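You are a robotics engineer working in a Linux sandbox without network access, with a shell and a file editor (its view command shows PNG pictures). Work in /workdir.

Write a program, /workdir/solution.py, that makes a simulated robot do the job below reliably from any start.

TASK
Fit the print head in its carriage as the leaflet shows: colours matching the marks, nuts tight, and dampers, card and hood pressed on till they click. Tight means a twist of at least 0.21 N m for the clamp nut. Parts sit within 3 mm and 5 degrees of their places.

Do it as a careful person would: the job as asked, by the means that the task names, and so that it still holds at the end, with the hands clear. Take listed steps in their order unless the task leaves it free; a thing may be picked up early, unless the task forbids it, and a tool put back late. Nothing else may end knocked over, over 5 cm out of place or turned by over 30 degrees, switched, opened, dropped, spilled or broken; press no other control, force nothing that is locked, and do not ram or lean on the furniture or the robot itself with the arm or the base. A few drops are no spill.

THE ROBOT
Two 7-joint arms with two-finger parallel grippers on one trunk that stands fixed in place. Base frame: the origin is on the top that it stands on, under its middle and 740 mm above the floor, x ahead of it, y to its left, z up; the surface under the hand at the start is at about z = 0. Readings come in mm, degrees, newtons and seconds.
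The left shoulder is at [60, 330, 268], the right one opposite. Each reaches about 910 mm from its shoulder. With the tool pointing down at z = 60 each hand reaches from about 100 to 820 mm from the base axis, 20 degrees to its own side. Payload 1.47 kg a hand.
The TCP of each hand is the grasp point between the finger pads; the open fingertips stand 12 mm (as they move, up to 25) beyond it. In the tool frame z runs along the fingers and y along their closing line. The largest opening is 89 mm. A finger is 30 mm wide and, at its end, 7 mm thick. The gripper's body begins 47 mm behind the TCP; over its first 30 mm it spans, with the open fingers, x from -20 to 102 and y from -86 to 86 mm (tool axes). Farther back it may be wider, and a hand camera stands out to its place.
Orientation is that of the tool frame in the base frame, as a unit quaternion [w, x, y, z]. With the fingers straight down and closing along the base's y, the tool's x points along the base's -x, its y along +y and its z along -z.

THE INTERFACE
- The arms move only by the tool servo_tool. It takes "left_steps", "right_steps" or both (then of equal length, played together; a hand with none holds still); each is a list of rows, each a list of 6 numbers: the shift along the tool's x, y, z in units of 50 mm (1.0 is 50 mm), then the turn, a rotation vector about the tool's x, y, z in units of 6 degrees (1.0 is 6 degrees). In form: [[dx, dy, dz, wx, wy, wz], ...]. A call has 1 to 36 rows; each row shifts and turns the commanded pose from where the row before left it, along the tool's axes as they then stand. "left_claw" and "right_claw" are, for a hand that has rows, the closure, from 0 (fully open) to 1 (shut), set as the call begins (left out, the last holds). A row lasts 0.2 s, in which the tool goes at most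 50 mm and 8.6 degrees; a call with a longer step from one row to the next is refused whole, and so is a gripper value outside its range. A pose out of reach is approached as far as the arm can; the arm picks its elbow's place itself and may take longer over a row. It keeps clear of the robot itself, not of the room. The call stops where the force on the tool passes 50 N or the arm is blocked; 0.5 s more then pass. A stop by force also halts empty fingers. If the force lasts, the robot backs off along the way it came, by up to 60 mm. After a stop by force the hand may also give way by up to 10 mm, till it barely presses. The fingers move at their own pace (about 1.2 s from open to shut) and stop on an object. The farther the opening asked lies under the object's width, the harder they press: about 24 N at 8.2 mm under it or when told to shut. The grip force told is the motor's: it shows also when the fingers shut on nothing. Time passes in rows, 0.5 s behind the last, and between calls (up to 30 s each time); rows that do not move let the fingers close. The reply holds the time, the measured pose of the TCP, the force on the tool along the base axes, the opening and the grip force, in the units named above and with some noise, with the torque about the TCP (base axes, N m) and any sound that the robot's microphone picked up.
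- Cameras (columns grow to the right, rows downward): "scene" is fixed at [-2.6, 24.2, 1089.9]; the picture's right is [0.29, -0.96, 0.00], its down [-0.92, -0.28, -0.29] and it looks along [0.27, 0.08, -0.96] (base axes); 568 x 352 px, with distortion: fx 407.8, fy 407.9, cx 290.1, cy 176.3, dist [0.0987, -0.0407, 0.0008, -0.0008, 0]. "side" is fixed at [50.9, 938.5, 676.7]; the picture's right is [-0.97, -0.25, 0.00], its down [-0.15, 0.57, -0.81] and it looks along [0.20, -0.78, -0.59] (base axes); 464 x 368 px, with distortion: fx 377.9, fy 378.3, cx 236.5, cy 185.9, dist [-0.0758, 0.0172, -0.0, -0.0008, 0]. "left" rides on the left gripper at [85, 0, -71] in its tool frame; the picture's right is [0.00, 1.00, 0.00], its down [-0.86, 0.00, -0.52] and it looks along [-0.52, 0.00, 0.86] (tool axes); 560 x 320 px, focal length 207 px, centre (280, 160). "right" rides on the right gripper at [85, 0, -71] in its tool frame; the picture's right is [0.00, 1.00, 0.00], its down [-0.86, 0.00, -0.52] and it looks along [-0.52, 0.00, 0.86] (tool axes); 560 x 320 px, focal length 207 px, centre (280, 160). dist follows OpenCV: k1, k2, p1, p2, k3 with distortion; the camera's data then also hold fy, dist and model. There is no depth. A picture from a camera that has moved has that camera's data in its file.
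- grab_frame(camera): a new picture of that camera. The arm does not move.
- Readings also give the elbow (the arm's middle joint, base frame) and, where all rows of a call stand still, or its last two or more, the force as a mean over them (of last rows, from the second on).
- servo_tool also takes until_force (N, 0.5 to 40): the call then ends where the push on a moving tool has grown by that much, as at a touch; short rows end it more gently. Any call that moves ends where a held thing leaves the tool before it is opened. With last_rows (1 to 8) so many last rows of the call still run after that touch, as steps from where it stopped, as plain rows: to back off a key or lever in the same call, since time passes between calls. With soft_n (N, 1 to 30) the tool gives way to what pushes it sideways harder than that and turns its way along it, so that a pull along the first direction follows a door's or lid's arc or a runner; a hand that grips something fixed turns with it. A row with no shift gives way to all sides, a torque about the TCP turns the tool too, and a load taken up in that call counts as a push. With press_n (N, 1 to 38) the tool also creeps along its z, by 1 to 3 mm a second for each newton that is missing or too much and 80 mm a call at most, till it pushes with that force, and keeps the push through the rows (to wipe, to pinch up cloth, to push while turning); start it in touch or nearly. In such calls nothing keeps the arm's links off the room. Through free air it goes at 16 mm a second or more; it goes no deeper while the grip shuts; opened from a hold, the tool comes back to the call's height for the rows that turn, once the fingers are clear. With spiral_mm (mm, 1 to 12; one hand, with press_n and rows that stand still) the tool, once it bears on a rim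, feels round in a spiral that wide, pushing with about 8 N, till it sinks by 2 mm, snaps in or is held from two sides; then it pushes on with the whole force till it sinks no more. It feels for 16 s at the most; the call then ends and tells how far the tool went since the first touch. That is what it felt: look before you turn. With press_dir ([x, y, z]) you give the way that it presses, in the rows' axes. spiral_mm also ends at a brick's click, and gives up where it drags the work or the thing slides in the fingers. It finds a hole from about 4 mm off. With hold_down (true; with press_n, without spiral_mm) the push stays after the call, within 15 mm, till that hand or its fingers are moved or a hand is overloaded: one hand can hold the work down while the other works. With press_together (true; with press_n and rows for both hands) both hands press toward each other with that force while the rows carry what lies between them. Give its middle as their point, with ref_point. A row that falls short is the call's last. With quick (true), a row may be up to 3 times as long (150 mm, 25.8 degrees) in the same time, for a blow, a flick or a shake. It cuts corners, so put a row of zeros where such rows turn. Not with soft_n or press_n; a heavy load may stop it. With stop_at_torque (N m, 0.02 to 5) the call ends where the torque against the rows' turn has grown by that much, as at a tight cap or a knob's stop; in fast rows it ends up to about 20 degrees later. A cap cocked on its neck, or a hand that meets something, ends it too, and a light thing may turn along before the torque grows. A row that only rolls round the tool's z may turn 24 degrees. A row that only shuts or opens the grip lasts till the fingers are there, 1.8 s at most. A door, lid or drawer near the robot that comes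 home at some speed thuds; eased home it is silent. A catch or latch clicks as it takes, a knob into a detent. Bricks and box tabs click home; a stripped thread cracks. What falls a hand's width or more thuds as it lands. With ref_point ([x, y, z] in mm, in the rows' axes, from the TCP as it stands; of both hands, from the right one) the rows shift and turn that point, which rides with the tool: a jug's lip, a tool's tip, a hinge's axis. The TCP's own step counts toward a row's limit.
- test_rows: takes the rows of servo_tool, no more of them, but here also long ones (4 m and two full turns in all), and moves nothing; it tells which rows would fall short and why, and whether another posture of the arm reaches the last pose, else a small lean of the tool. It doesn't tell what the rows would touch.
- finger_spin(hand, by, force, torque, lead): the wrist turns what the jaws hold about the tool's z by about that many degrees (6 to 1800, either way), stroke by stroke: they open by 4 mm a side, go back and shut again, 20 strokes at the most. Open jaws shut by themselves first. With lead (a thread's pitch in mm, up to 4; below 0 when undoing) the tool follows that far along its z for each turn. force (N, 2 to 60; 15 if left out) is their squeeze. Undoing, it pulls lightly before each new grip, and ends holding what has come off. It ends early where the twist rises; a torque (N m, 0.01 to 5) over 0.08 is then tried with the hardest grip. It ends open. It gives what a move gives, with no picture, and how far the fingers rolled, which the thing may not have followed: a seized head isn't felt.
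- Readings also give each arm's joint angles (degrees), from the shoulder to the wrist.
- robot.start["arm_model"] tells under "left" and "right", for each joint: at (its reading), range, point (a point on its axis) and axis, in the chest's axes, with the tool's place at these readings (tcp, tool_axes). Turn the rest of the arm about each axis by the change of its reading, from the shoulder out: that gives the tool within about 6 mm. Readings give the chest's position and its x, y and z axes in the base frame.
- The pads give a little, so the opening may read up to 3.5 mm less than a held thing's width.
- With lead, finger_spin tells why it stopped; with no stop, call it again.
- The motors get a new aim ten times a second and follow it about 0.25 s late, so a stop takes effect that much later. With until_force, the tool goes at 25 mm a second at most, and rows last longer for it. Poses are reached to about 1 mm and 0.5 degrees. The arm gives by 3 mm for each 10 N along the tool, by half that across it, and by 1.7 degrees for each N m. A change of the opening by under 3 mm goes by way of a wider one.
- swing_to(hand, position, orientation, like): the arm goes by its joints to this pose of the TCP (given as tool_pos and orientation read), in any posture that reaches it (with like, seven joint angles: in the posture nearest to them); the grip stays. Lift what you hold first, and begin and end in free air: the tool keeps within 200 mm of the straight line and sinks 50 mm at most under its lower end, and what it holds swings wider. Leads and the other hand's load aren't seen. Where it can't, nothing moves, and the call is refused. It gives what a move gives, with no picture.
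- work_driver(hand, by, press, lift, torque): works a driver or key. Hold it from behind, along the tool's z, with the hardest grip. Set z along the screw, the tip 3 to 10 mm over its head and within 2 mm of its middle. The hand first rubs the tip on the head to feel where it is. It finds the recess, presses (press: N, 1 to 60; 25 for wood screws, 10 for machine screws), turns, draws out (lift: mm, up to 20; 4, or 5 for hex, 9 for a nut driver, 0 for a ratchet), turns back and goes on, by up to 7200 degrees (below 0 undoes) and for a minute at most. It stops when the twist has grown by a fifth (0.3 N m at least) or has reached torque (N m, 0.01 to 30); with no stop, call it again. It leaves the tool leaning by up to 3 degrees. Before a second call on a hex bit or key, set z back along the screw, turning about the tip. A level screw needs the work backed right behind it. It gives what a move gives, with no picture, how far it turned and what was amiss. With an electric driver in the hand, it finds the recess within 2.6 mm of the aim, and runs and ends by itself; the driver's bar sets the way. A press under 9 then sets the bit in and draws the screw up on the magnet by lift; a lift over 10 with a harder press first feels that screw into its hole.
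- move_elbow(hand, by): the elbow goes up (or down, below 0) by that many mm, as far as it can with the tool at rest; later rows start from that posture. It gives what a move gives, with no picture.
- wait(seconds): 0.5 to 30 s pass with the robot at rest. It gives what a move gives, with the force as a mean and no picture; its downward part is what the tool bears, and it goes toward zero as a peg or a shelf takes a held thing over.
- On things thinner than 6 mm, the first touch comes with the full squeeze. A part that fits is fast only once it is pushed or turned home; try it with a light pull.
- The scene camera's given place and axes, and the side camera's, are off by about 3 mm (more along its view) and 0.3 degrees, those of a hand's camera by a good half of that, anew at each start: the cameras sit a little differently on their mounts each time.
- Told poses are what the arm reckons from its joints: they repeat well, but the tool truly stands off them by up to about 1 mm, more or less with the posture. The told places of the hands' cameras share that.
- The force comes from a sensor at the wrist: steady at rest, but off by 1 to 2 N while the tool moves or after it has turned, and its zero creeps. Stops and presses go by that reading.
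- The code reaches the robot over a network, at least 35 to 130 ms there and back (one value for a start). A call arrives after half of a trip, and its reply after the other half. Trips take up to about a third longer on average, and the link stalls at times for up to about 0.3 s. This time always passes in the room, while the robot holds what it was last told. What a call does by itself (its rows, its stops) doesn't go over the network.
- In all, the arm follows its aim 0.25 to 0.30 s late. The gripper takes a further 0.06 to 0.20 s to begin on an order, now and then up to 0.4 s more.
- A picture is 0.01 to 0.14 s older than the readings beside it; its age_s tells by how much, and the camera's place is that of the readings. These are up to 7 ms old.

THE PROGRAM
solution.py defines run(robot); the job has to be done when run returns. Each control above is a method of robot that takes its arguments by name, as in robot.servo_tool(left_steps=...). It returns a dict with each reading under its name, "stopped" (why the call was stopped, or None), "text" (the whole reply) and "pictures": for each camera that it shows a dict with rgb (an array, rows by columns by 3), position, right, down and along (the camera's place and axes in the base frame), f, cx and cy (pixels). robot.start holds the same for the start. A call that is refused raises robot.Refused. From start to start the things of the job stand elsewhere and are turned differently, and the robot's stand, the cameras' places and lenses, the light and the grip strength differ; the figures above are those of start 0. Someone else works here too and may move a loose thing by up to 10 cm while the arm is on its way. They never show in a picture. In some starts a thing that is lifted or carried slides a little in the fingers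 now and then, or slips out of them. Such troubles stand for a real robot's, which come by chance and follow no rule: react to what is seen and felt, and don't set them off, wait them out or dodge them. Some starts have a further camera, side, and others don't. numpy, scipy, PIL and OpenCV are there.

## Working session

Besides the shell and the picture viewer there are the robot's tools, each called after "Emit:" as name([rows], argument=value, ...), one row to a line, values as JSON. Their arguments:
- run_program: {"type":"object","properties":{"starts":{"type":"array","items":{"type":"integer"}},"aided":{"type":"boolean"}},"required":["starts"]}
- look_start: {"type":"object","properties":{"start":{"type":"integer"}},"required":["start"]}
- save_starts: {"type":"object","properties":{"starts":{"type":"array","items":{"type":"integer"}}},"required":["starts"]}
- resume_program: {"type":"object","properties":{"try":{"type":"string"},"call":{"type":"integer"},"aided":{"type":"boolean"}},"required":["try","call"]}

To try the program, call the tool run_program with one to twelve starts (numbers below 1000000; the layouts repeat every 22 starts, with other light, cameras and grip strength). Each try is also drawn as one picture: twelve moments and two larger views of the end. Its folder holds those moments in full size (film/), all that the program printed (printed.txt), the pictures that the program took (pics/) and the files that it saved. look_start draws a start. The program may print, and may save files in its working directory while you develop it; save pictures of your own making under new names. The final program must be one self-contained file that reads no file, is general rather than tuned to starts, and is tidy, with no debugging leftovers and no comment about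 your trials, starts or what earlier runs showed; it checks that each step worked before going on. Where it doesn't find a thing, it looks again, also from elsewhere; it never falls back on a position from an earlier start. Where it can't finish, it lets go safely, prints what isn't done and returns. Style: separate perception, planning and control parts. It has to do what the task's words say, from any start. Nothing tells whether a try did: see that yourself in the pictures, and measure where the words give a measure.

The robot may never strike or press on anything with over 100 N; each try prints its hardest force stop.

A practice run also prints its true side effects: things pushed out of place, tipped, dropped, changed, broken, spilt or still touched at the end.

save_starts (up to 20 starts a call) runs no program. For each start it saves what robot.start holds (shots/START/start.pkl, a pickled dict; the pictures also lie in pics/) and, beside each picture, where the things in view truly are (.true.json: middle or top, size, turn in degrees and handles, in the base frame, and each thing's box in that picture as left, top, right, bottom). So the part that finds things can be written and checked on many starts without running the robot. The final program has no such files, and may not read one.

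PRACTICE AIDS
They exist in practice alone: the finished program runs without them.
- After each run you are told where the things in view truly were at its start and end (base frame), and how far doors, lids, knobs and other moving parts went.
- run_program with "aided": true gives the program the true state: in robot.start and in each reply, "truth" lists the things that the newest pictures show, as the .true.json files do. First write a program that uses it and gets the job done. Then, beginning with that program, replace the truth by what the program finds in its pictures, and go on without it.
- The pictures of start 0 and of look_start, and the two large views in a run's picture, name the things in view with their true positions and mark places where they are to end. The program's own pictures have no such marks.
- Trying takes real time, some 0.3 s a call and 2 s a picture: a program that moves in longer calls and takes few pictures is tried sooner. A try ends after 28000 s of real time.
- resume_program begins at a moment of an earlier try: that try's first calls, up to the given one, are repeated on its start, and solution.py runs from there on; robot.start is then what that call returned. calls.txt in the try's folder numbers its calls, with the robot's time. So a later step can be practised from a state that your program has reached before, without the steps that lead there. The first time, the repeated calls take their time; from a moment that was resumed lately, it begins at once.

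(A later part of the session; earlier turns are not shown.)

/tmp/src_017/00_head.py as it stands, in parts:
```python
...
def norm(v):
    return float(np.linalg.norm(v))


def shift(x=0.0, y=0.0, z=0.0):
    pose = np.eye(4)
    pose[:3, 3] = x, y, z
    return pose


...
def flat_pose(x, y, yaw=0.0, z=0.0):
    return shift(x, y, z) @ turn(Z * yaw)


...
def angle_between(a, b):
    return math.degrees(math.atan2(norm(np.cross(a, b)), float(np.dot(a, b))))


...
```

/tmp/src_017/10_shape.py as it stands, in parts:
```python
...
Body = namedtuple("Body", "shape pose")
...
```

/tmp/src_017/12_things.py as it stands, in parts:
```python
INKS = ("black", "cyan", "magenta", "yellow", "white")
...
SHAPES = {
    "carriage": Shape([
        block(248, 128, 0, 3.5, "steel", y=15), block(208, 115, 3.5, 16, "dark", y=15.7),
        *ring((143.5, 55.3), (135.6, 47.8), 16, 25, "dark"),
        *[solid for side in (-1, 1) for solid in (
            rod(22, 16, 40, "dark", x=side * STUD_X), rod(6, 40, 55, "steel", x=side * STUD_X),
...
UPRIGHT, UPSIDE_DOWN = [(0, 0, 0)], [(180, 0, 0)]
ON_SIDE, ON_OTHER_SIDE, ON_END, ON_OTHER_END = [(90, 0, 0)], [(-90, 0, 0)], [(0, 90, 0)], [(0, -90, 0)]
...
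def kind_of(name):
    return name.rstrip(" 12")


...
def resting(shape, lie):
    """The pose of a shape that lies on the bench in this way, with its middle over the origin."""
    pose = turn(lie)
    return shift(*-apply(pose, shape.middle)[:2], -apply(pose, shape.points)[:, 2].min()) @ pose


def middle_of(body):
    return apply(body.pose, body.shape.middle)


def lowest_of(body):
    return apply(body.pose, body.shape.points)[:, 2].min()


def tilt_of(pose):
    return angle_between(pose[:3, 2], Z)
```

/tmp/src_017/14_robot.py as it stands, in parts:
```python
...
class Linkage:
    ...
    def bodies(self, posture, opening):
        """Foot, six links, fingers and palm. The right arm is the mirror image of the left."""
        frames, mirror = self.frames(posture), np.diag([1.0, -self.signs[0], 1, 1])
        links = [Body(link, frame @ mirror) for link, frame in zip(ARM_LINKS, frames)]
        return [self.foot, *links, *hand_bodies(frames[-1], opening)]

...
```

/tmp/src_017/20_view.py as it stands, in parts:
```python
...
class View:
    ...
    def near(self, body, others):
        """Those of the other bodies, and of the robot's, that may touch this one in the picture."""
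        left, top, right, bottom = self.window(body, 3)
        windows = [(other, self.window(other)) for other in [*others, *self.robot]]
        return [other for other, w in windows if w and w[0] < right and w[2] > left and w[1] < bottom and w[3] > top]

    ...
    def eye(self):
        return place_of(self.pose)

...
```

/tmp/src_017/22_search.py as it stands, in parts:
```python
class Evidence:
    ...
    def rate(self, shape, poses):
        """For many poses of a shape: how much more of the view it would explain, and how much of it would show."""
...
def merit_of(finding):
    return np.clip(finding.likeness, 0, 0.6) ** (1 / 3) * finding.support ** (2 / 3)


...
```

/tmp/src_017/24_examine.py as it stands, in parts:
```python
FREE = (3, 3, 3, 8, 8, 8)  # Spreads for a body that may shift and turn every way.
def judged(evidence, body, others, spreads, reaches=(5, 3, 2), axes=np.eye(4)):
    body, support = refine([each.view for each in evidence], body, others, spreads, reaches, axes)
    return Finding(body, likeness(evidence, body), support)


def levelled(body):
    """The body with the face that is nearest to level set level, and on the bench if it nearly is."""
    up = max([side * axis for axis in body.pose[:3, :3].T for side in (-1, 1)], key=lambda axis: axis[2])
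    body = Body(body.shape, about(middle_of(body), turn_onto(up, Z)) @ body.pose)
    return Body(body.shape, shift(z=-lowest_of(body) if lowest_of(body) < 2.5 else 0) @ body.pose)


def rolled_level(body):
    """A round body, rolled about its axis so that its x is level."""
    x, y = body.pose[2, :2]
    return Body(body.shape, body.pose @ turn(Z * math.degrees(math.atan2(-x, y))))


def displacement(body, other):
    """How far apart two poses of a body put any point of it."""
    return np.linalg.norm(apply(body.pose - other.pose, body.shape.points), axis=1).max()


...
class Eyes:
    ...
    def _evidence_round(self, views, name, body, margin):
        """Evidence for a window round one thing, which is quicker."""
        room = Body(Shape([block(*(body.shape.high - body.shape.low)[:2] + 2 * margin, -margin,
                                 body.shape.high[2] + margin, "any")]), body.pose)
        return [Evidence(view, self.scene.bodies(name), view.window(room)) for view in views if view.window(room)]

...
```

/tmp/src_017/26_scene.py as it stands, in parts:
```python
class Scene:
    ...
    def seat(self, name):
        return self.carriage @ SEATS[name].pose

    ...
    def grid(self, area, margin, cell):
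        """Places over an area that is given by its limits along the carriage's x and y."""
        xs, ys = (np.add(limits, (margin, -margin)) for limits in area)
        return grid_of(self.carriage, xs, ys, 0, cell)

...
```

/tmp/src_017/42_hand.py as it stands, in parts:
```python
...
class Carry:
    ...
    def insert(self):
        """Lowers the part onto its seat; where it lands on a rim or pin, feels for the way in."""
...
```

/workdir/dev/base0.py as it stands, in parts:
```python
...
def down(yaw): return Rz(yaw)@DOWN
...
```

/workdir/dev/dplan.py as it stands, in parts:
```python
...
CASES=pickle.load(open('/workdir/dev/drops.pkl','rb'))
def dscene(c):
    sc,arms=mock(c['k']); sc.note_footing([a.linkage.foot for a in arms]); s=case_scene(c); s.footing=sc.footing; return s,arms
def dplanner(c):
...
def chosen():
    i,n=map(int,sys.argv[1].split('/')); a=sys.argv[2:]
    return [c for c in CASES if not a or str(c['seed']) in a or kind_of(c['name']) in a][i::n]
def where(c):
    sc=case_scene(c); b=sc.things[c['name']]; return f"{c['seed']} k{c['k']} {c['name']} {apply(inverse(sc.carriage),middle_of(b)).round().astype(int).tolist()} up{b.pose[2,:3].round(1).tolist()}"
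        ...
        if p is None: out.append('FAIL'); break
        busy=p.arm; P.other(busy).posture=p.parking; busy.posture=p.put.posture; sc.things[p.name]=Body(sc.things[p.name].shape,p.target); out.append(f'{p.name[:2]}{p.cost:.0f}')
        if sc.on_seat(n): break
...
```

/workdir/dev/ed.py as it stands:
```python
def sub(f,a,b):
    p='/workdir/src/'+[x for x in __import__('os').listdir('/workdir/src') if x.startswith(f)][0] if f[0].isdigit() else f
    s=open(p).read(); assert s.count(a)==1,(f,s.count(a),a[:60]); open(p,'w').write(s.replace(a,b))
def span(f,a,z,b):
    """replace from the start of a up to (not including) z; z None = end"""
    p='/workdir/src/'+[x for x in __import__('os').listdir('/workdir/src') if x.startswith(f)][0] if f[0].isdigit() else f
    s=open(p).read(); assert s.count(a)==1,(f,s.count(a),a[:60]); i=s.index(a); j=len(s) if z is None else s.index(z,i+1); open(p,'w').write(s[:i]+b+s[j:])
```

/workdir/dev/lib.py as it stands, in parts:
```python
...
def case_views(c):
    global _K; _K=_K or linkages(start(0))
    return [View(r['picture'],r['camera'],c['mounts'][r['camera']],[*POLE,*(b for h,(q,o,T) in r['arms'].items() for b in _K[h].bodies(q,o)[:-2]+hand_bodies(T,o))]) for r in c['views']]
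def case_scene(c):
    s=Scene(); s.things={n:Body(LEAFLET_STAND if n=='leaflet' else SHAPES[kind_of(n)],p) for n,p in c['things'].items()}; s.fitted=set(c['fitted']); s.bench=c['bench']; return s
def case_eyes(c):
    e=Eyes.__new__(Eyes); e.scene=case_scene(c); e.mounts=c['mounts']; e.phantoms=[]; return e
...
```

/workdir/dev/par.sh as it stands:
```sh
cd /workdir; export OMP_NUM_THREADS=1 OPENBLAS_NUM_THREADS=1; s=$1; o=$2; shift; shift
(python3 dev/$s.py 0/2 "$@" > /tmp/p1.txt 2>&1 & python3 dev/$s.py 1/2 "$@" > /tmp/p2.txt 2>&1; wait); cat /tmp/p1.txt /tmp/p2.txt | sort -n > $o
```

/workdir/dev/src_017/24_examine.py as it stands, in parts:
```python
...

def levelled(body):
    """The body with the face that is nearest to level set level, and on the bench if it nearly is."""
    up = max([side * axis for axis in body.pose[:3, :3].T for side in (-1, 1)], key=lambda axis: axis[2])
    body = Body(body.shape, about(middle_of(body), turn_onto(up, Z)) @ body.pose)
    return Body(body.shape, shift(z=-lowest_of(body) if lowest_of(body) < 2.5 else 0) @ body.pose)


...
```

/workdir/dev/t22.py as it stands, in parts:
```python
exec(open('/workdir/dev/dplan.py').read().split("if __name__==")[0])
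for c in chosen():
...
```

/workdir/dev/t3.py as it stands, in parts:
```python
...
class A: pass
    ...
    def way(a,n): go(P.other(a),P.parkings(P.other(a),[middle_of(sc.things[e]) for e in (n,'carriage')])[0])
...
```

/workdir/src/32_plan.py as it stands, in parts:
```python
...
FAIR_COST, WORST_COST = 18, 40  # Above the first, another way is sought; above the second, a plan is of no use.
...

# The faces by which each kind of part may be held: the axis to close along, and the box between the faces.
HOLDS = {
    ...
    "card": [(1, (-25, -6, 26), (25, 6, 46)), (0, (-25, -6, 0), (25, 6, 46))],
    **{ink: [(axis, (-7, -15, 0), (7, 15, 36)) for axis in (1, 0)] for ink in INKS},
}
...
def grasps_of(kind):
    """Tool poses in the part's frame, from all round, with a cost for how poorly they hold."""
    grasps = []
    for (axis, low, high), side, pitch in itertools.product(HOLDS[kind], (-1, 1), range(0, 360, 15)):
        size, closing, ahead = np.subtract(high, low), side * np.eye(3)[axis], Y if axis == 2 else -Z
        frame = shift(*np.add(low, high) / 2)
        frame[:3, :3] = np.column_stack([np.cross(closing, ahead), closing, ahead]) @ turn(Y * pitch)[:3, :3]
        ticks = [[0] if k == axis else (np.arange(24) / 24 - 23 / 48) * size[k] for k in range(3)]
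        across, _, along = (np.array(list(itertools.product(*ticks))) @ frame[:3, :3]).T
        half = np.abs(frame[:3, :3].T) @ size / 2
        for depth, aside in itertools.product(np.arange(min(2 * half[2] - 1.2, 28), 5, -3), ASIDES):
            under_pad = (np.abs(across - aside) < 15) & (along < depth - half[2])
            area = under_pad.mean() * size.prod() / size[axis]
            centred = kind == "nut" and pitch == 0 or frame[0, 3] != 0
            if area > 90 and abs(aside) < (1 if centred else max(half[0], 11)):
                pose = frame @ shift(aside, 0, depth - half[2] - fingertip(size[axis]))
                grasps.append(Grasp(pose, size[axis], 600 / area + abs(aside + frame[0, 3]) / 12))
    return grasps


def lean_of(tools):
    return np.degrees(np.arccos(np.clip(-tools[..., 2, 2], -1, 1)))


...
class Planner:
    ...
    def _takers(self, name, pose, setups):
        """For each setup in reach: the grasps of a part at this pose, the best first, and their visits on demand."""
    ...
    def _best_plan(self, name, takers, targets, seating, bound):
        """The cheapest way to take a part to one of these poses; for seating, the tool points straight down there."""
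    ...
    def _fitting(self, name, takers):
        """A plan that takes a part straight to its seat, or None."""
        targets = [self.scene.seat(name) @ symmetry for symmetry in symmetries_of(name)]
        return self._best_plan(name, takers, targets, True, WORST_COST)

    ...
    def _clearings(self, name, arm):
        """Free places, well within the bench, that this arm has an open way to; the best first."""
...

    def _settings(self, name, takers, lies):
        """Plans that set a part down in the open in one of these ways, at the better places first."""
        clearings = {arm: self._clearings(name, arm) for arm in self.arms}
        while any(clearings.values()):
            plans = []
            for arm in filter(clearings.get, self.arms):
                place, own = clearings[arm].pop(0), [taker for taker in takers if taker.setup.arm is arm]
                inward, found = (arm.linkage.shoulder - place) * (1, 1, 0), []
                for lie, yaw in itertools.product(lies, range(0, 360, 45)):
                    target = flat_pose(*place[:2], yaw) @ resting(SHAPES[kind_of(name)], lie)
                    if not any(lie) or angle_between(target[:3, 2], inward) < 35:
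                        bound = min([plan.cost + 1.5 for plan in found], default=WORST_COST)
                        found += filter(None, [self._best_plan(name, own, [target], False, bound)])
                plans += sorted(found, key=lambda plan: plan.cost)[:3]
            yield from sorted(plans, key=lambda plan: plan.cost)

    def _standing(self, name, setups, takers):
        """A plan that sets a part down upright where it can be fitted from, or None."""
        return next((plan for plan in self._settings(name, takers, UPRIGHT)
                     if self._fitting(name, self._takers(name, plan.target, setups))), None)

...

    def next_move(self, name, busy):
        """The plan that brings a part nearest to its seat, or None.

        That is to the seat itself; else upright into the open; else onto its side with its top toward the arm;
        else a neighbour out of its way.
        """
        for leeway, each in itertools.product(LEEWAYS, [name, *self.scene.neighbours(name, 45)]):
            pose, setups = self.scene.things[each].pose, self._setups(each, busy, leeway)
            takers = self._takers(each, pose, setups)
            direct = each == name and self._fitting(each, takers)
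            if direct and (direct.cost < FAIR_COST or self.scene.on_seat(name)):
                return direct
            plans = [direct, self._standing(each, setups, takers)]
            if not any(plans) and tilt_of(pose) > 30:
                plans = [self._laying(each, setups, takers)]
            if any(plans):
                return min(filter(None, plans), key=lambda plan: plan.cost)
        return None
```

```bash
cd /workdir; export OMP_NUM_THREADS=1 OPENBLAS_NUM_THREADS=1; python3 - <<'E'
import sys; sys.path.insert(0,'dev')
from ed import *
sub('32',"if not any(lie) or angle_between(target[:3, 2], inward) < 35:","if lie not in SIDES or angle_between(target[:3, 2], inward) < 35:")
span('32',"    def _standing(self","    def next_move",'''    def _righting(self, name, setups, takers, stage):
        """A plan that sets a part down in the open, in a way of this stage that leads on to its seat; or None."""
        shape = SHAPES[kind_of(name)]
        for lies in STAGES[stage]:
            plans = self._settings(name, takers, [lie for lie in lies if name != "frame" or lie not in SIDES])
            for plan in itertools.islice(plans, 48 >> 2 * stage):
                onward = self._takers(name, levelled(Body(shape, plan.target)).pose, setups)
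                if self._righting(name, setups, onward, stage - 1) if stage else self._fitting(name, onward):
                    return plan
        return None

''')
span('32','''        That is to the seat itself;''','''        for leeway, each''','''        That is to the seat itself; else into the open, as nearly upright as can be; else a neighbour out of its way.
        """
''')
span('32',"            plans = [direct, self._standing","            if any(plans):",'''            plans = [direct, self._righting(each, setups, takers, 0)]
            for stage, tilt in (1, 30), (2, 120):
                if not any(plans) and tilt_of(pose) > tilt:
                    plans = [self._righting(each, setups, takers, stage)]
''')
sub('32',"# The faces by which","""# The ways to set a part down, each stage a move farther from its seat: upright, or so that it tips upright when it is
# let go; on a side, with its top toward the arm; upside down.
SIDES = ON_SIDE + ON_OTHER_SIDE + ON_END + ON_OTHER_END
STAGES = ([UPRIGHT, [(40, 0, 0), (-40, 0, 0)]], [SIDES], [UPSIDE_DOWN])

# The faces by which""")
sub('dev/dplan.py',"sc.things[p.name]=Body(sc.things[p.name].shape,p.target); out.append(f'{p.name[:2]}{p.cost:.0f}')","b=levelled(Body(sc.things[p.name].shape,p.target)); sc.things[p.name]=b if p.target[2,2]>.99 else Body(b.shape,shift(z=-lowest_of(b))@b.pose); out.append(f'{p.name[:2]}{p.cost:.0f}/{tilt_of(p.target):.0f}')")
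sub('dev/dplan.py',"s.footing=sc.footing; return s,arms","s.footing=sc.footing; n=c['name']; s.things[n]=rolled_level(s.things[n]) if n[:3]=='nut' else s.things[n]; return s,arms")
E
F=$(cat /tmp/dplan0.txt /tmp/dplan0b.txt | grep FAIL | cut -d' ' -f1); echo $F > /tmp/F0; time sh dev/par.sh dplan /tmp/o.txt $F; cat /tmp/o.txt
```

```text
2 k18 nut 1 [-141, 8, 10] up[-0.0, -0.0, -1.0] FAIL 7s
18 k19 nut 1 [14, -108, 13] up[0.8, 0.6, 0.0] nu15/40 nu7/0 4s
26 k18 nut 1 [-138, 1, 11] up[-0.1, 0.0, -1.0] nu35/90 nu11/40 nu5/0 14s
31 k12 hood [-29, 32, 78] up[0.0, -0.9, 0.5] ho16/40 ho2/0 12s
32 k19 head [-32, -101, 22] up[0.0, 1.0, -0.0] he9/40 he3/0 26s
33 k19 frame [-37, 25, 44] up[-0.0, -0.8, 0.6] fr12/40 fr4/0 6s
41 k14 frame [-4, -62, 36] up[0.0, 0.7, -0.7] fr13/40 fr4/0 11s
51 k8 nut 2 [75, -107, 12] up[-0.6, -0.6, 0.5] nu12/40 nu5/0 8s
58 k11 nut 1 [-14, 104, 10] up[0.0, -0.0, -1.0] FAIL 6s
67 k17 nut 2 [134, -125, 13] up[0.7, 0.7, 0.0] nu14/40 nu4/0 3s
68 k10 magenta [-16, 48, 27] up[0.9, -0.3, 0.0] FAIL 10s
75 k14 nut 2 [82, 36, 30] up[-0.4, 0.1, -0.9] FAIL 15s
80 k19 head [-22, -72, 22] up[0.0, 1.0, -0.0] he7/40 he3/0 25s
87 k13 hood [-82, -86, 25] up[0.0, 1.0, -0.0] ho6/40 ho1/0 20s
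98 k7 nut 1 [-71, -99, 10] up[-0.0, 0.0, -1.0] FAIL 10s
100 k16 white [32, 53, 23] up[1.0, 0.0, -0.0] FAIL 11s
106 k12 nut 1 [62, 104, 10] up[0.0, -0.0, -1.0] nu6/0 FAIL 11s
112 k4 head [-22, -71, 22] up[-0.0, 1.0, -0.0] he8/40 he2/0 26s
123 k0 nut 2 [194, 97, 10] up[-0.0, -0.0, -1.0] ma1/0 ca1/0 FAIL 16s
127 k11 hood [-2, 31, 78] up[0.0, -0.9, 0.5] ho16/40 ho2/0 20s
130 k15 nut 1 [-166, 39, 13] up[0.9, 0.4, 0.0] nu13/0 nu4/0 2s
145 k11 frame [10, -45, 25] up[-0.0, 0.7, 0.7] FAIL 1s
159 k19 hood [-78, 154, 25] up[0.0, -1.0, -0.0] ho8/40 ho1/0 20s
347 k15 nut 2 [84, -123, 10] up[-0.0, -0.0, -1.0] ye2/0 FAIL 32s
354 k15 nut 1 [-43, 144, 13] up[0.7, -0.7, 0.0] nu9/40 nu4/0 4s
355 k10 nut 2 [-8, -161, 12] up[0.7, 0.5, 0.5] nu8/40 nu4/0 4s
371 k20 nut 2 [306, -91, 10] up[-0.0, -0.0, -1.0] FAIL 9s
386 k7 nut 1 [-45, -57, 12] up[-0.1, -0.2, -1.0] FAIL 9s
395 k9 nut 2 [58, -95, 10] up[-0.0, -0.0, -1.0] bl1/0 FAIL 15s
real	3m12.446s
user	6m2.571s
sys	0m0.218s
```

```bash
cd /workdir; export OMP_NUM_THREADS=1 OPENBLAS_NUM_THREADS=1; python3 - <<'E'
import sys; sys.path.insert(0,'dev')
from ed import *
span('32',"# The ways to set a part down, each stage","# The faces by which","""# How far a part may lean and still tip upright when it is let go.
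TIPPING = {"head": 40, "frame": 40, "hood": 40, "nut": 28}

""")
sub('32',"def lean_of(tools):",'''def set_down_poses(kind, stage):
    """Groups of poses to set a part down in, the better first. Each stage is a move farther from the seat."""
    shape = SHAPES[kind]
    if stage == 0:
        groups = [UPRIGHT, [(side * TIPPING[kind], 0, 0) for side in (-1, 1) if kind in TIPPING]]
    elif stage == 1:
        groups = [] if kind == "frame" else [ON_SIDE + ON_OTHER_SIDE + ON_END + ON_OTHER_END]
    else:
        groups = [UPSIDE_DOWN]
    fall = 6 if kind == "nut" and stage == 1 else 0  # There the leaning fingertips reach lower than the part.
    return [[shift(z=fall) @ resting(shape, lie) for lie in lies] for lies in groups if lies]


def lean_of(tools):''')
span('32',"    def _settings(self","    def next_move",'''    def _settings(self, name, takers, poses):
        """Plans that set a part down in the open in one of these poses; if on its side, with its top toward the arm."""
        clearings = {arm: self._clearings(name, arm) for arm in self.arms}
        while any(clearings.values()):
            plans = []
            for arm in filter(clearings.get, self.arms):
                place, own = clearings[arm].pop(0), [taker for taker in takers if taker.setup.arm is arm]
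                inward, found = (arm.linkage.shoulder - place) * (1, 1, 0), []
                for pose, yaw in itertools.product(poses, range(0, 360, 45)):
                    target = flat_pose(*place[:2], yaw) @ pose
                    if abs(tilt_of(pose) - 90) > 1 or angle_between(target[:3, 2], inward) < 35:
                        bound = min([plan.cost + 1.5 for plan in found], default=WORST_COST)
                        found += filter(None, [self._best_plan(name, own, [target], False, bound)])
                plans += sorted(found, key=lambda plan: plan.cost)[:3]
            yield from sorted(plans, key=lambda plan: plan.cost)

    def _righting(self, name, setups, takers, stage):
        """A plan that sets a part down in a pose of this stage from which it can be taken further, or None."""
        kind = kind_of(name)
        for poses in set_down_poses(kind, stage):
            for plan in itertools.islice(self._settings(name, takers, poses), 48 // 4 ** stage):
                onward = self._takers(name, levelled(Body(SHAPES[kind], plan.target)).pose, setups)
                if self._righting(name, setups, onward, stage - 1) if stage else self._fitting(name, onward):
                    return plan
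        return None

''')
E
time sh dev/par.sh dplan /tmp/o.txt $(grep nut /tmp/o.txt | cut -d' ' -f1); cat /tmp/o.txt
```

```text
2 k18 nut 1 [-141, 8, 10] up[-0.0, -0.0, -1.0] nu15/90 nu24/0 nu4/0 5s
18 k19 nut 1 [14, -108, 13] up[0.8, 0.6, 0.0] nu16/28 nu9/0 4s
26 k18 nut 1 [-138, 1, 11] up[-0.1, 0.0, -1.0] nu18/90 nu15/28 nu5/0 10s
51 k8 nut 2 [75, -107, 12] up[-0.6, -0.6, 0.5] nu15/28 nu5/0 8s
58 k11 nut 1 [-14, 104, 10] up[0.0, -0.0, -1.0] nu19/90 nu4/90 nu26/0 nu4/0 9s
67 k17 nut 2 [134, -125, 13] up[0.7, 0.7, 0.0] nu16/28 nu4/0 3s
75 k14 nut 2 [82, 36, 30] up[-0.4, 0.1, -0.9] nu10/180 nu15/90 nu15/0 nu5/0 19s
98 k7 nut 1 [-71, -99, 10] up[-0.0, 0.0, -1.0] nu22/90 nu16/0 nu5/0 7s
106 k12 nut 1 [62, 104, 10] up[0.0, -0.0, -1.0] nu11/180 nu14/90 nu12/28 nu6/0 16s
123 k0 nut 2 [194, 97, 10] up[-0.0, -0.0, -1.0] nu5/180 nu14/90 nu4/90 nu4/90 nu4/90 FAIL-loop 11s
130 k15 nut 1 [-166, 39, 13] up[0.9, 0.4, 0.0] nu13/0 nu4/0 2s
347 k15 nut 2 [84, -123, 10] up[-0.0, -0.0, -1.0] nu9/180 nu21/90 nu15/0 nu5/0 21s
354 k15 nut 1 [-43, 144, 13] up[0.7, -0.7, 0.0] nu13/28 nu4/0 4s
355 k10 nut 2 [-8, -161, 12] up[0.7, 0.5, 0.5] nu9/28 nu4/0 4s
371 k20 nut 2 [306, -91, 10] up[-0.0, -0.0, -1.0] nu14/90 nu18/0 nu4/0 6s
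386 k7 nut 1 [-45, -57, 12] up[-0.1, -0.2, -1.0] nu22/90 nu11/28 nu5/0 7s
395 k9 nut 2 [58, -95, 10] up[-0.0, -0.0, -1.0] nu27/90 nu11/28 nu4/0 9s
real	1m21.274s
user	2m25.812s
sys	0m0.215s
```

```bash
cd /workdir; export OMP_NUM_THREADS=1 OPENBLAS_NUM_THREADS=1; python3 - <<'E'
import sys; sys.path.insert(0,'dev')
from ed import *
sub('24','''def levelled(body):
    """The body with the face that is nearest to level set level, and on the bench if it nearly is."""''','''def levelled(body, fall=2.5):
    """The body with the face that is nearest to level set level, and on the bench if that is so near."""''')
sub('24',"if lowest_of(body) < 2.5 else 0","if lowest_of(body) < fall else 0")
sub('32',"levelled(Body(SHAPES[kind], plan.target)).pose","levelled(Body(SHAPES[kind], plan.target), np.inf).pose")
sub('32',"**{ink: [(axis, (-7, -15, 0), (7, 15, 36)) for axis in (1, 0)] for ink in INKS},","**{ink: [*((axis, (-7, -15, 0), (7, 15, 36)) for axis in (1, 0)), (2, (-7, -6, 0), (7, 6, 39))] for ink in INKS},")
sub('32',"600 / area + abs(aside + frame[0, 3]) / 12))","600 / area + abs(aside + frame[0, 3]) / 12 + 4 * (axis == 2)))")
E
grep -n "frame\[0, 3\]" src/32_plan.py; (sh dev/par.sh dplan /tmp/dplan1.txt $(seq 160 319) 68 100 123 58 > /dev/null 2>&1 &) ; sleep 570; cat /tmp/p1.txt /tmp/p2.txt | wc -l;  grep -h FAIL /tmp/p1.txt /tmp/p2.txt
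```

```text
46:            centred = kind == "nut" and pitch == 0 or frame[0, 3] != 0
49:                grasps.append(Grasp(pose, size[axis], 600 / area + abs(aside + frame[0, 3]) / 12 + 4 * (axis == 2)))
164
```

```bash
cd /workdir; export OMP_NUM_THREADS=1 OPENBLAS_NUM_THREADS=1; cat > dev/t23.py <<'E'
exec(open('/workdir/dev/dplan.py').read().split("if __name__==")[0])
for c in chosen():
    S=pickle.load(open(f"/workdir/syn/{c['seed']}.pkl",'rb')); c['mounts']={k:np.eye(4) for k in('left','right','scene')}; e=case_eyes(c); n=c['name']; true=e.scene.things[n]; o=''
    for k in('far','near'):
        V=case_views({**c,'views':S[k]}); ev=e._evidence_round(V,n,true,30); f=judged(ev,true,e.scene.bodies(n),FREE); g=sum(x.rate(true.shape,true.pose[None]) for x in ev)[:,0]
        o+=f' | {len(V)} L{f.likeness:.2f} S{f.support:.2f} M{merit_of(f):.2f} r{g[0]/g[1]:.2f} d{displacement(f.body,true):.1f}'
    print(where(c),f"{norm((middle_of(true)-c['last'])[:2]):.0f}",o)
E
grep "MISS\|WRONG\|BAD\|LOST" /tmp/dsee0.txt | cut -d' ' -f1 > /tmp/S0; time sh dev/par.sh t23 /tmp/o.txt $(cat /tmp/S0); cat /tmp/o.txt; python3 - <<'E'
exec(open('/workdir/dev/dplan.py').read().split("if __name__==")[0])
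for g in ('head','frame','nut','damper','card','hood'):
    d=[norm((middle_of(case_scene(c).things[c['name']])-c['last'])[:2]) for c in CASES if (c['name'] in INKS if g=='damper' else kind_of(c['name'])==g)]
    print(g,np.percentile(d,[50,75,90,97,100]).round())
E
```

```text
1 k10 frame [-4, 0, 61] up[0.0, -0.0, 1.0] 6  | 3 L0.91 S0.90 M0.79 r0.93 d0.7 | 4 L0.92 S0.88 M0.77 r0.94 d0.6
3 k17 nut 2 [147, -66, 12] up[-0.4, 0.8, 0.5] 90  | 3 L0.89 S0.93 M0.80 r0.89 d0.3 | 4 L0.92 S0.92 M0.80 r0.89 d0.9
5 k14 black [-48, 3, 59] up[1.0, 0.0, 0.0] 34  | 3 L0.13 S0.93 M0.48 r0.08 d0.5 | 4 L0.15 S0.92 M0.50 r0.07 d0.2
8 k15 head [-14, -14, 56] up[-0.2, 0.0, 1.0] 14  | 3 L0.58 S0.90 M0.77 r0.50 d1.4 | 4 L0.63 S0.84 M0.75 r0.59 d0.3
13 k19 white [40, -2, 70] up[0.6, -0.2, 0.8] 19  | 3 L0.39 S0.87 M0.66 r0.43 d0.3 | 4 L0.35 S0.79 M0.60 r0.37 d0.7
15 k20 hood [-133, -36, 50] up[0.6, 0.0, 0.8] 13  | 3 L0.14 S0.89 M0.49 r0.18 d0.7 | 4 L0.16 S0.91 M0.51 r0.20 d0.6
16 k11 head [-80, -92, 16] up[0.0, -0.4, -0.9] 55  | 3 L0.81 S0.96 M0.82 r0.83 d0.9 | 4 L0.82 S0.91 M0.79 r0.84 d0.7
17 k16 frame [-17, 2, 51] up[0.1, 0.0, 1.0] 15  | 3 L0.91 S0.92 M0.80 r0.92 d1.1 | 4 L0.93 S0.92 M0.80 r0.95 d0.4
24 k8 head [-15, -14, 50] up[-0.1, 0.6, 0.8] 12  | 3 L0.69 S0.90 M0.79 r0.70 d0.6 | 4 L0.73 S0.93 M0.80 r0.72 d0.6
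31 k12 hood [-29, 32, 78] up[0.0, -0.9, 0.5] 21  | 3 L0.01 S0.90 M0.20 r-0.04 d1.1 | 4 L-0.09 S0.86 M0.00 r-0.07 d0.8
33 k19 frame [-37, 25, 44] up[-0.0, -0.8, 0.6] 21  | 3 L0.92 S0.92 M0.80 r0.94 d0.9 | 4 L0.93 S0.91 M0.79 r0.95 d0.9
36 k8 black [-50, 1, 58] up[1.0, 0.0, 0.3] 33  | 3 L0.12 S0.93 M0.47 r0.07 d0.3 | 4 L0.16 S0.96 M0.53 r0.09 d0.7
37 k3 yellow [26, 4, 61] up[0.8, -0.1, 0.6] 32  | 3 L0.61 S0.86 M0.76 r0.63 d0.8 | 4 L0.61 S0.85 M0.76 r0.63 d0.7
41 k14 frame [-4, -62, 36] up[0.0, 0.7, -0.7] 43  | 3 L0.91 S0.94 M0.81 r0.91 d0.7 | 4 L0.93 S0.94 M0.81 r0.95 d0.7
44 k14 black [-56, -6, 65] up[0.7, 0.2, 0.7] 19  | 3 L0.18 S0.92 M0.53 r0.13 d0.8 | 4 L0.19 S0.91 M0.54 r0.14 d0.6
47 k2 hood [-107, 92, 26] up[-0.0, -0.3, 0.9] 24  | 3 L0.31 S0.85 M0.61 r0.36 d1.4 | 4 L0.24 S0.88 M0.57 r0.24 d0.5
50 k17 nut 1 [-122, 4, 13] up[-0.0, -0.0, -1.0] 39  | 3 L0.83 S0.84 M0.75 r0.77 d0.6 | 4 L0.83 S0.72 M0.68 r0.74 d1.3
62 k9 card [46, 103, 8] up[0.0, -1.0, -0.1] 32  | 3 L0.81 S0.91 M0.79 r0.84 d0.8 | 4 L0.85 S0.87 M0.77 r0.89 d0.4
63 k10 hood [-100, 77, 26] up[0.0, -0.3, 0.9] 16  | 3 L0.22 S0.86 M0.55 r0.19 d1.3 | 4 L0.20 S0.90 M0.55 r0.24 d0.5
64 k11 head [-59, -46, 38] up[-0.2, 0.6, 0.8] 10  | 3 L0.67 S0.90 M0.79 r0.70 d0.9 | 4 L0.67 S0.91 M0.79 r0.70 d0.9
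73 k18 frame [1, 5, 58] up[0.0, -0.5, 0.8] 4  | 3 L0.92 S0.90 M0.79 r0.94 d0.8 | 4 L0.93 S0.88 M0.78 r0.93 d0.9
76 k12 white [58, -7, 65] up[-0.8, 0.3, 0.5] 13  | 3 L0.41 S0.86 M0.67 r0.44 d0.6 | 4 L0.52 S0.90 M0.75 r0.52 d1.2
78 k16 card [7, 41, 41] up[-0.1, 0.6, 0.8] 20  | 3 L0.81 S0.91 M0.79 r0.84 d0.9 | 4 L0.84 S0.91 M0.79 r0.85 d1.1
80 k19 head [-22, -72, 22] up[0.0, 1.0, -0.0] 26  | 3 L0.71 S0.87 M0.77 r0.70 d1.0 | 4 L0.74 S0.89 M0.78 r0.76 d0.5
85 k15 white [121, -18, 16] up[0.9, 0.2, 0.3] 71  | 3 L0.34 S0.89 M0.64 r0.36 d0.4 | 4 L0.40 S0.93 M0.70 r0.40 d0.6
95 k9 hood [-80, 59, 35] up[0.0, -0.0, 1.0] 29  | 3 L0.11 S0.88 M0.45 r0.15 d1.2 | 4 L0.11 S0.82 M0.42 r0.15 d1.0
97 k3 frame [-4, 33, 39] up[-0.0, -0.6, 0.8] 34  | 3 L0.92 S0.93 M0.81 r0.94 d1.3 | 4 L0.93 S0.93 M0.81 r0.95 d0.6
102 k9 card [25, 107, 8] up[-0.0, -1.0, -0.1] 45  | 3 L0.82 S0.92 M0.80 r0.85 d0.8 | 4 L0.85 S0.91 M0.79 r0.89 d0.9
103 k12 hood [-19, 31, 79] up[0.2, -0.8, 0.6] 24  | 3 L-0.02 S0.87 M0.00 r-0.05 d1.5 | 4 L-0.10 S0.89 M0.00 r-0.08 d0.4
105 k6 frame [-88, 6, 37] up[0.3, -0.4, 0.9] 11  | 3 L0.92 S0.94 M0.81 r0.93 d0.4 | 4 L0.93 S0.93 M0.80 r0.94 d0.6
107 k2 nut 2 [98, 47, 26] up[-0.0, 0.0, -1.0] 55  | 3 L0.83 S0.85 M0.76 r0.75 d2.6 | 4 L0.89 S0.88 M0.77 r0.78 d0.5
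111 k10 hood [-10, 0, 81] up[0.2, 0.1, 1.0] 16  | 3 L-0.08 S0.80 M0.00 r-0.05 d0.8 | 4 L-0.15 S0.85 M0.00 r-0.12 d0.9
112 k4 head [-22, -71, 22] up[-0.0, 1.0, -0.0] 45  | 3 L0.71 S0.92 M0.80 r0.74 d1.1 | 4 L0.73 S0.88 M0.78 r0.76 d0.6
113 k6 frame [-73, 8, 38] up[0.2, -0.4, 0.9] 6  | 3 L0.91 S0.92 M0.80 r0.92 d0.8 | 4 L0.91 S0.86 M0.76 r0.94 d1.2
116 k5 black [-13, -4, 59] up[-1.0, 0.0, 0.0] 30  | 3 L0.20 S0.93 M0.56 r0.11 d1.2 | 4 L0.14 S0.87 M0.48 r0.08 d1.3
119 k9 hood [-60, 49, 69] up[0.5, -0.9, -0.0] 27  | 3 L0.19 S0.89 M0.53 r0.12 d0.8 | 4 L0.06 S0.88 M0.36 r0.00 d1.0
120 k7 head [-52, -84, 17] up[0.0, 0.5, -0.9] 56  | 3 L0.78 S0.86 M0.76 r0.81 d2.4 | 3 L0.81 S0.95 M0.81 r0.82 d0.9
127 k11 hood [-2, 31, 78] up[0.0, -0.9, 0.5] 27  | 3 L-0.05 S0.91 M0.00 r-0.06 d0.8 | 4 L-0.12 S0.84 M0.00 r-0.09 d0.6
128 k15 head [-48, -52, 33] up[0.2, 0.3, 0.9] 24  | 3 L0.64 S0.92 M0.80 r0.63 d1.2 | 4 L0.68 S0.89 M0.78 r0.69 d0.5
132 k18 black [-43, 1, 69] up[-0.0, -0.0, 1.0] 9  | 3 L0.23 S0.84 M0.54 r0.15 d1.0 | 4 L0.17 S0.85 M0.50 r0.07 d0.9
133 k11 black [-4, 3, 57] up[1.0, 0.1, -0.1] 54  | 3 L0.10 S0.84 M0.41 r-0.00 d1.7 | 4 L0.13 S0.93 M0.49 r0.08 d0.8
143 k20 hood [-11, 0, 83] up[0.3, -0.0, 1.0] 6  | 3 L-0.06 S0.87 M0.00 r-0.04 d1.2 | 4 L-0.12 S0.88 M0.00 r-0.10 d0.6
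145 k11 frame [10, -45, 25] up[-0.0, 0.7, 0.7] 18  | 3 L0.91 S0.92 M0.80 r0.94 d0.2 | 4 L0.93 S0.90 M0.79 r0.94 d0.9
151 k16 hood [-5, -6, 71] up[0.0, 0.1, 1.0] 24  | 3 L-0.14 S0.83 M0.00 r-0.15 d1.1 | 4 L-0.18 S0.83 M0.00 r-0.18 d1.8
153 k15 frame [-12, 0, 61] up[0.0, 0.0, 1.0] 12  | 3 L0.91 S0.90 M0.78 r0.93 d0.8 | 4 L0.93 S0.92 M0.80 r0.94 d0.7
head [18. 25. 38. 51. 56.]
frame [13. 18. 27. 41. 49.]
nut [ 41.  70. 143. 209. 658.]
damper [ 29.  40.  71. 111. 139.]
card [ 30.  41.  46.  68. 250.]
hood [ 21.  38.  81.  95. 103.]
real	0m29.694s
user	0m56.726s
sys	0m0.569s
```

```bash
cd /workdir; export OMP_NUM_THREADS=1 OPENBLAS_NUM_THREADS=1; python3 - <<'E'
exec(open('/workdir/dev/t3.py').read().split("if __name")[0])
ims=[]
for d in sorted(glob.glob('runs/017_*'))[:6]:
    f=sorted(glob.glob(d+'/pics/*.png'),key=lambda f:int(f.split('/')[-1].split('_')[0]))[-1]; im=cv2.imread(f); ims.append(cv2.resize(im[30:230,150:410],None,fx=2,fy=2,interpolation=cv2.INTER_CUBIC))
grid(ims,3)
E
```

```text
(no output)
```

View /workdir/v/m.png

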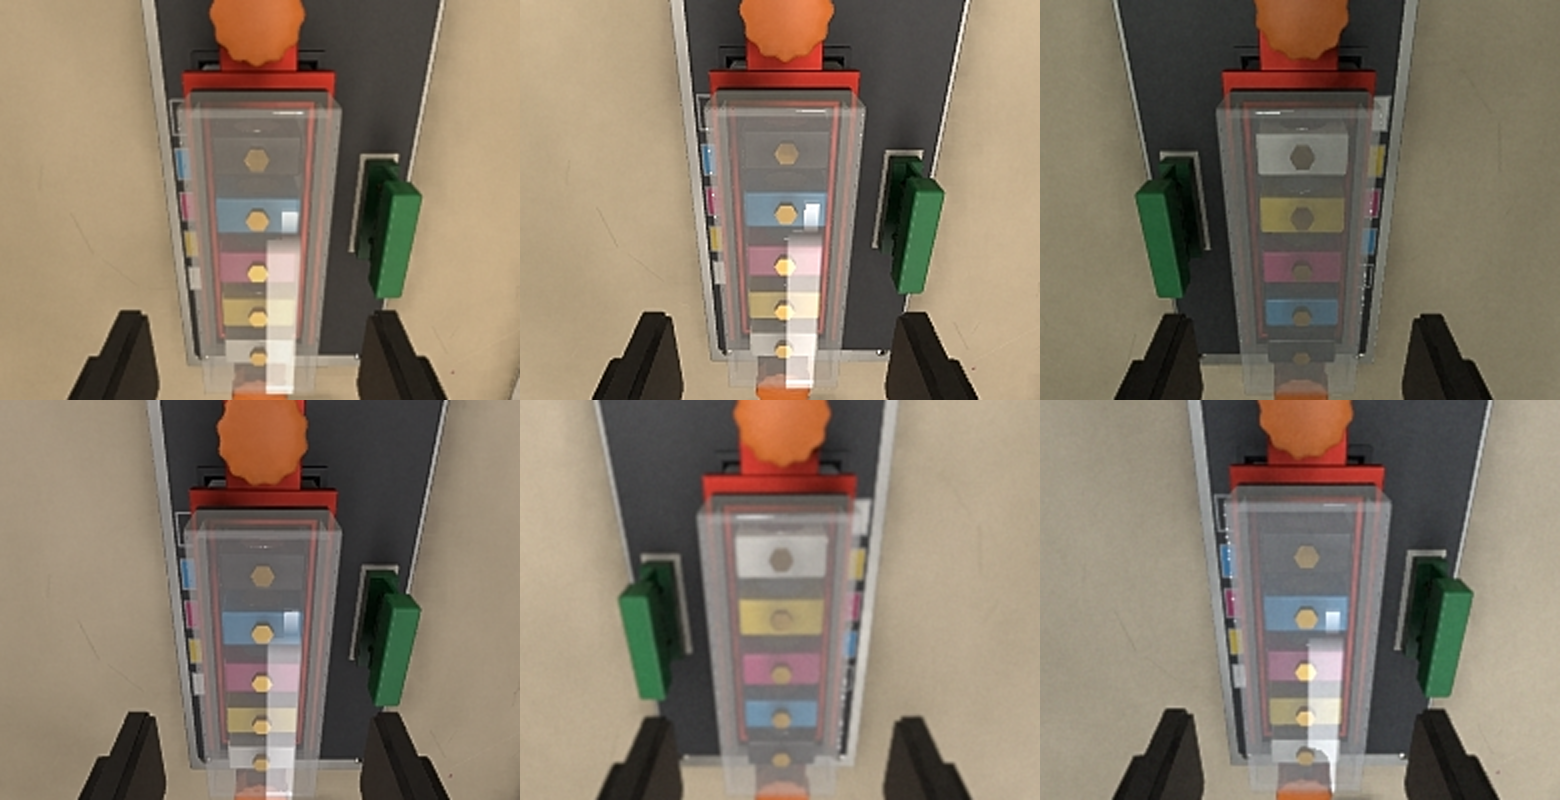

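```bash
cd /workdir; cat dev/replay.py; head -c 1500 dev/white.py; echo; ls runs/*/cases.pkl | wc -l; ls runs/*/rec.pkl | cut -d/ -f2 | cut -d_ -f1 | uniq -c; du -sh runs; df -h /workdir | tail -1; free -g | head -2
```

```text
exec(open('/workdir/dev/lib.py').read()); load_src('99'); exec(open('/workdir/dev/trace.py').read())
class Stop(Exception): pass
class Play:
    class Refused(Exception): pass
    def __init__(s,st,calls,upto=10**9): s.start=st; s.calls=calls; s.i=0; s.upto=upto
    def __getattr__(s,name):
        def call(**k):
            if s.i>=min(len(s.calls),s.upto) or s.calls[s.i][0]!=name: raise Stop(s.i,name)
            s.i+=1; r=s.calls[s.i-1][2]
            if isinstance(r,str): raise s.Refused(r)
            return r
        return call
exec(open('/workdir/dev/lib.py').read()); load_src('29')
LAST=[0]; _ex=examine
def examine(*a): LAST[0]=_ex(*a); return LAST[0]
R=np.random.default_rng(0); out={}
for c in load_cases('01[34]*'):
    n=c['name']
    if n not in sys.argv[1:] or c['what'] not in('examine','follow'): continue
    e=case_eyes(c); vs=case_views(c); b=e.scene.things[n]
    if middle_of(b)[2]>40 or c['what']=='examine' and c['result'] is None: continue
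    for fake in(0,1):
        g=Body(b.shape,shift(*unit(R.normal(size=2))*R.uniform(45,80)*fake)@b.pose); e.scene.things[n]=g
        if c['what']=='examine':
            ev=e._evidence_round(vs,n,g,30)
            if not ev: continue
            e.examine(n,vs); f=LAST[0]
        else: f=judged(e._evidence_round(vs,n,g,10),g,e.scene.bodies(n),(2,2,0,0,0,3))
        if not fake or norm(middle_of(f.body)-middle_of(b))>10: out.setdefault((n,c['what'],fake),[]).append((merit_of(f),f.likeness,f.support))
for k in sorted(out): print(*k,len(out[k]),*['%.2f(%.2f,%.2f)'%x for x in sorted(out[k],reverse=bool(k[2]))[:14]])

35
      2 007
      4 008
     12 010
      1 012
     11 013
     12 014
     11 015
     11 016
7.4G	runs
/dev/vda        252G  9.4G   72G  12% /
               total        used        free      shared  buff/cache   available
Mem:               3           0           3           0           0           3
```

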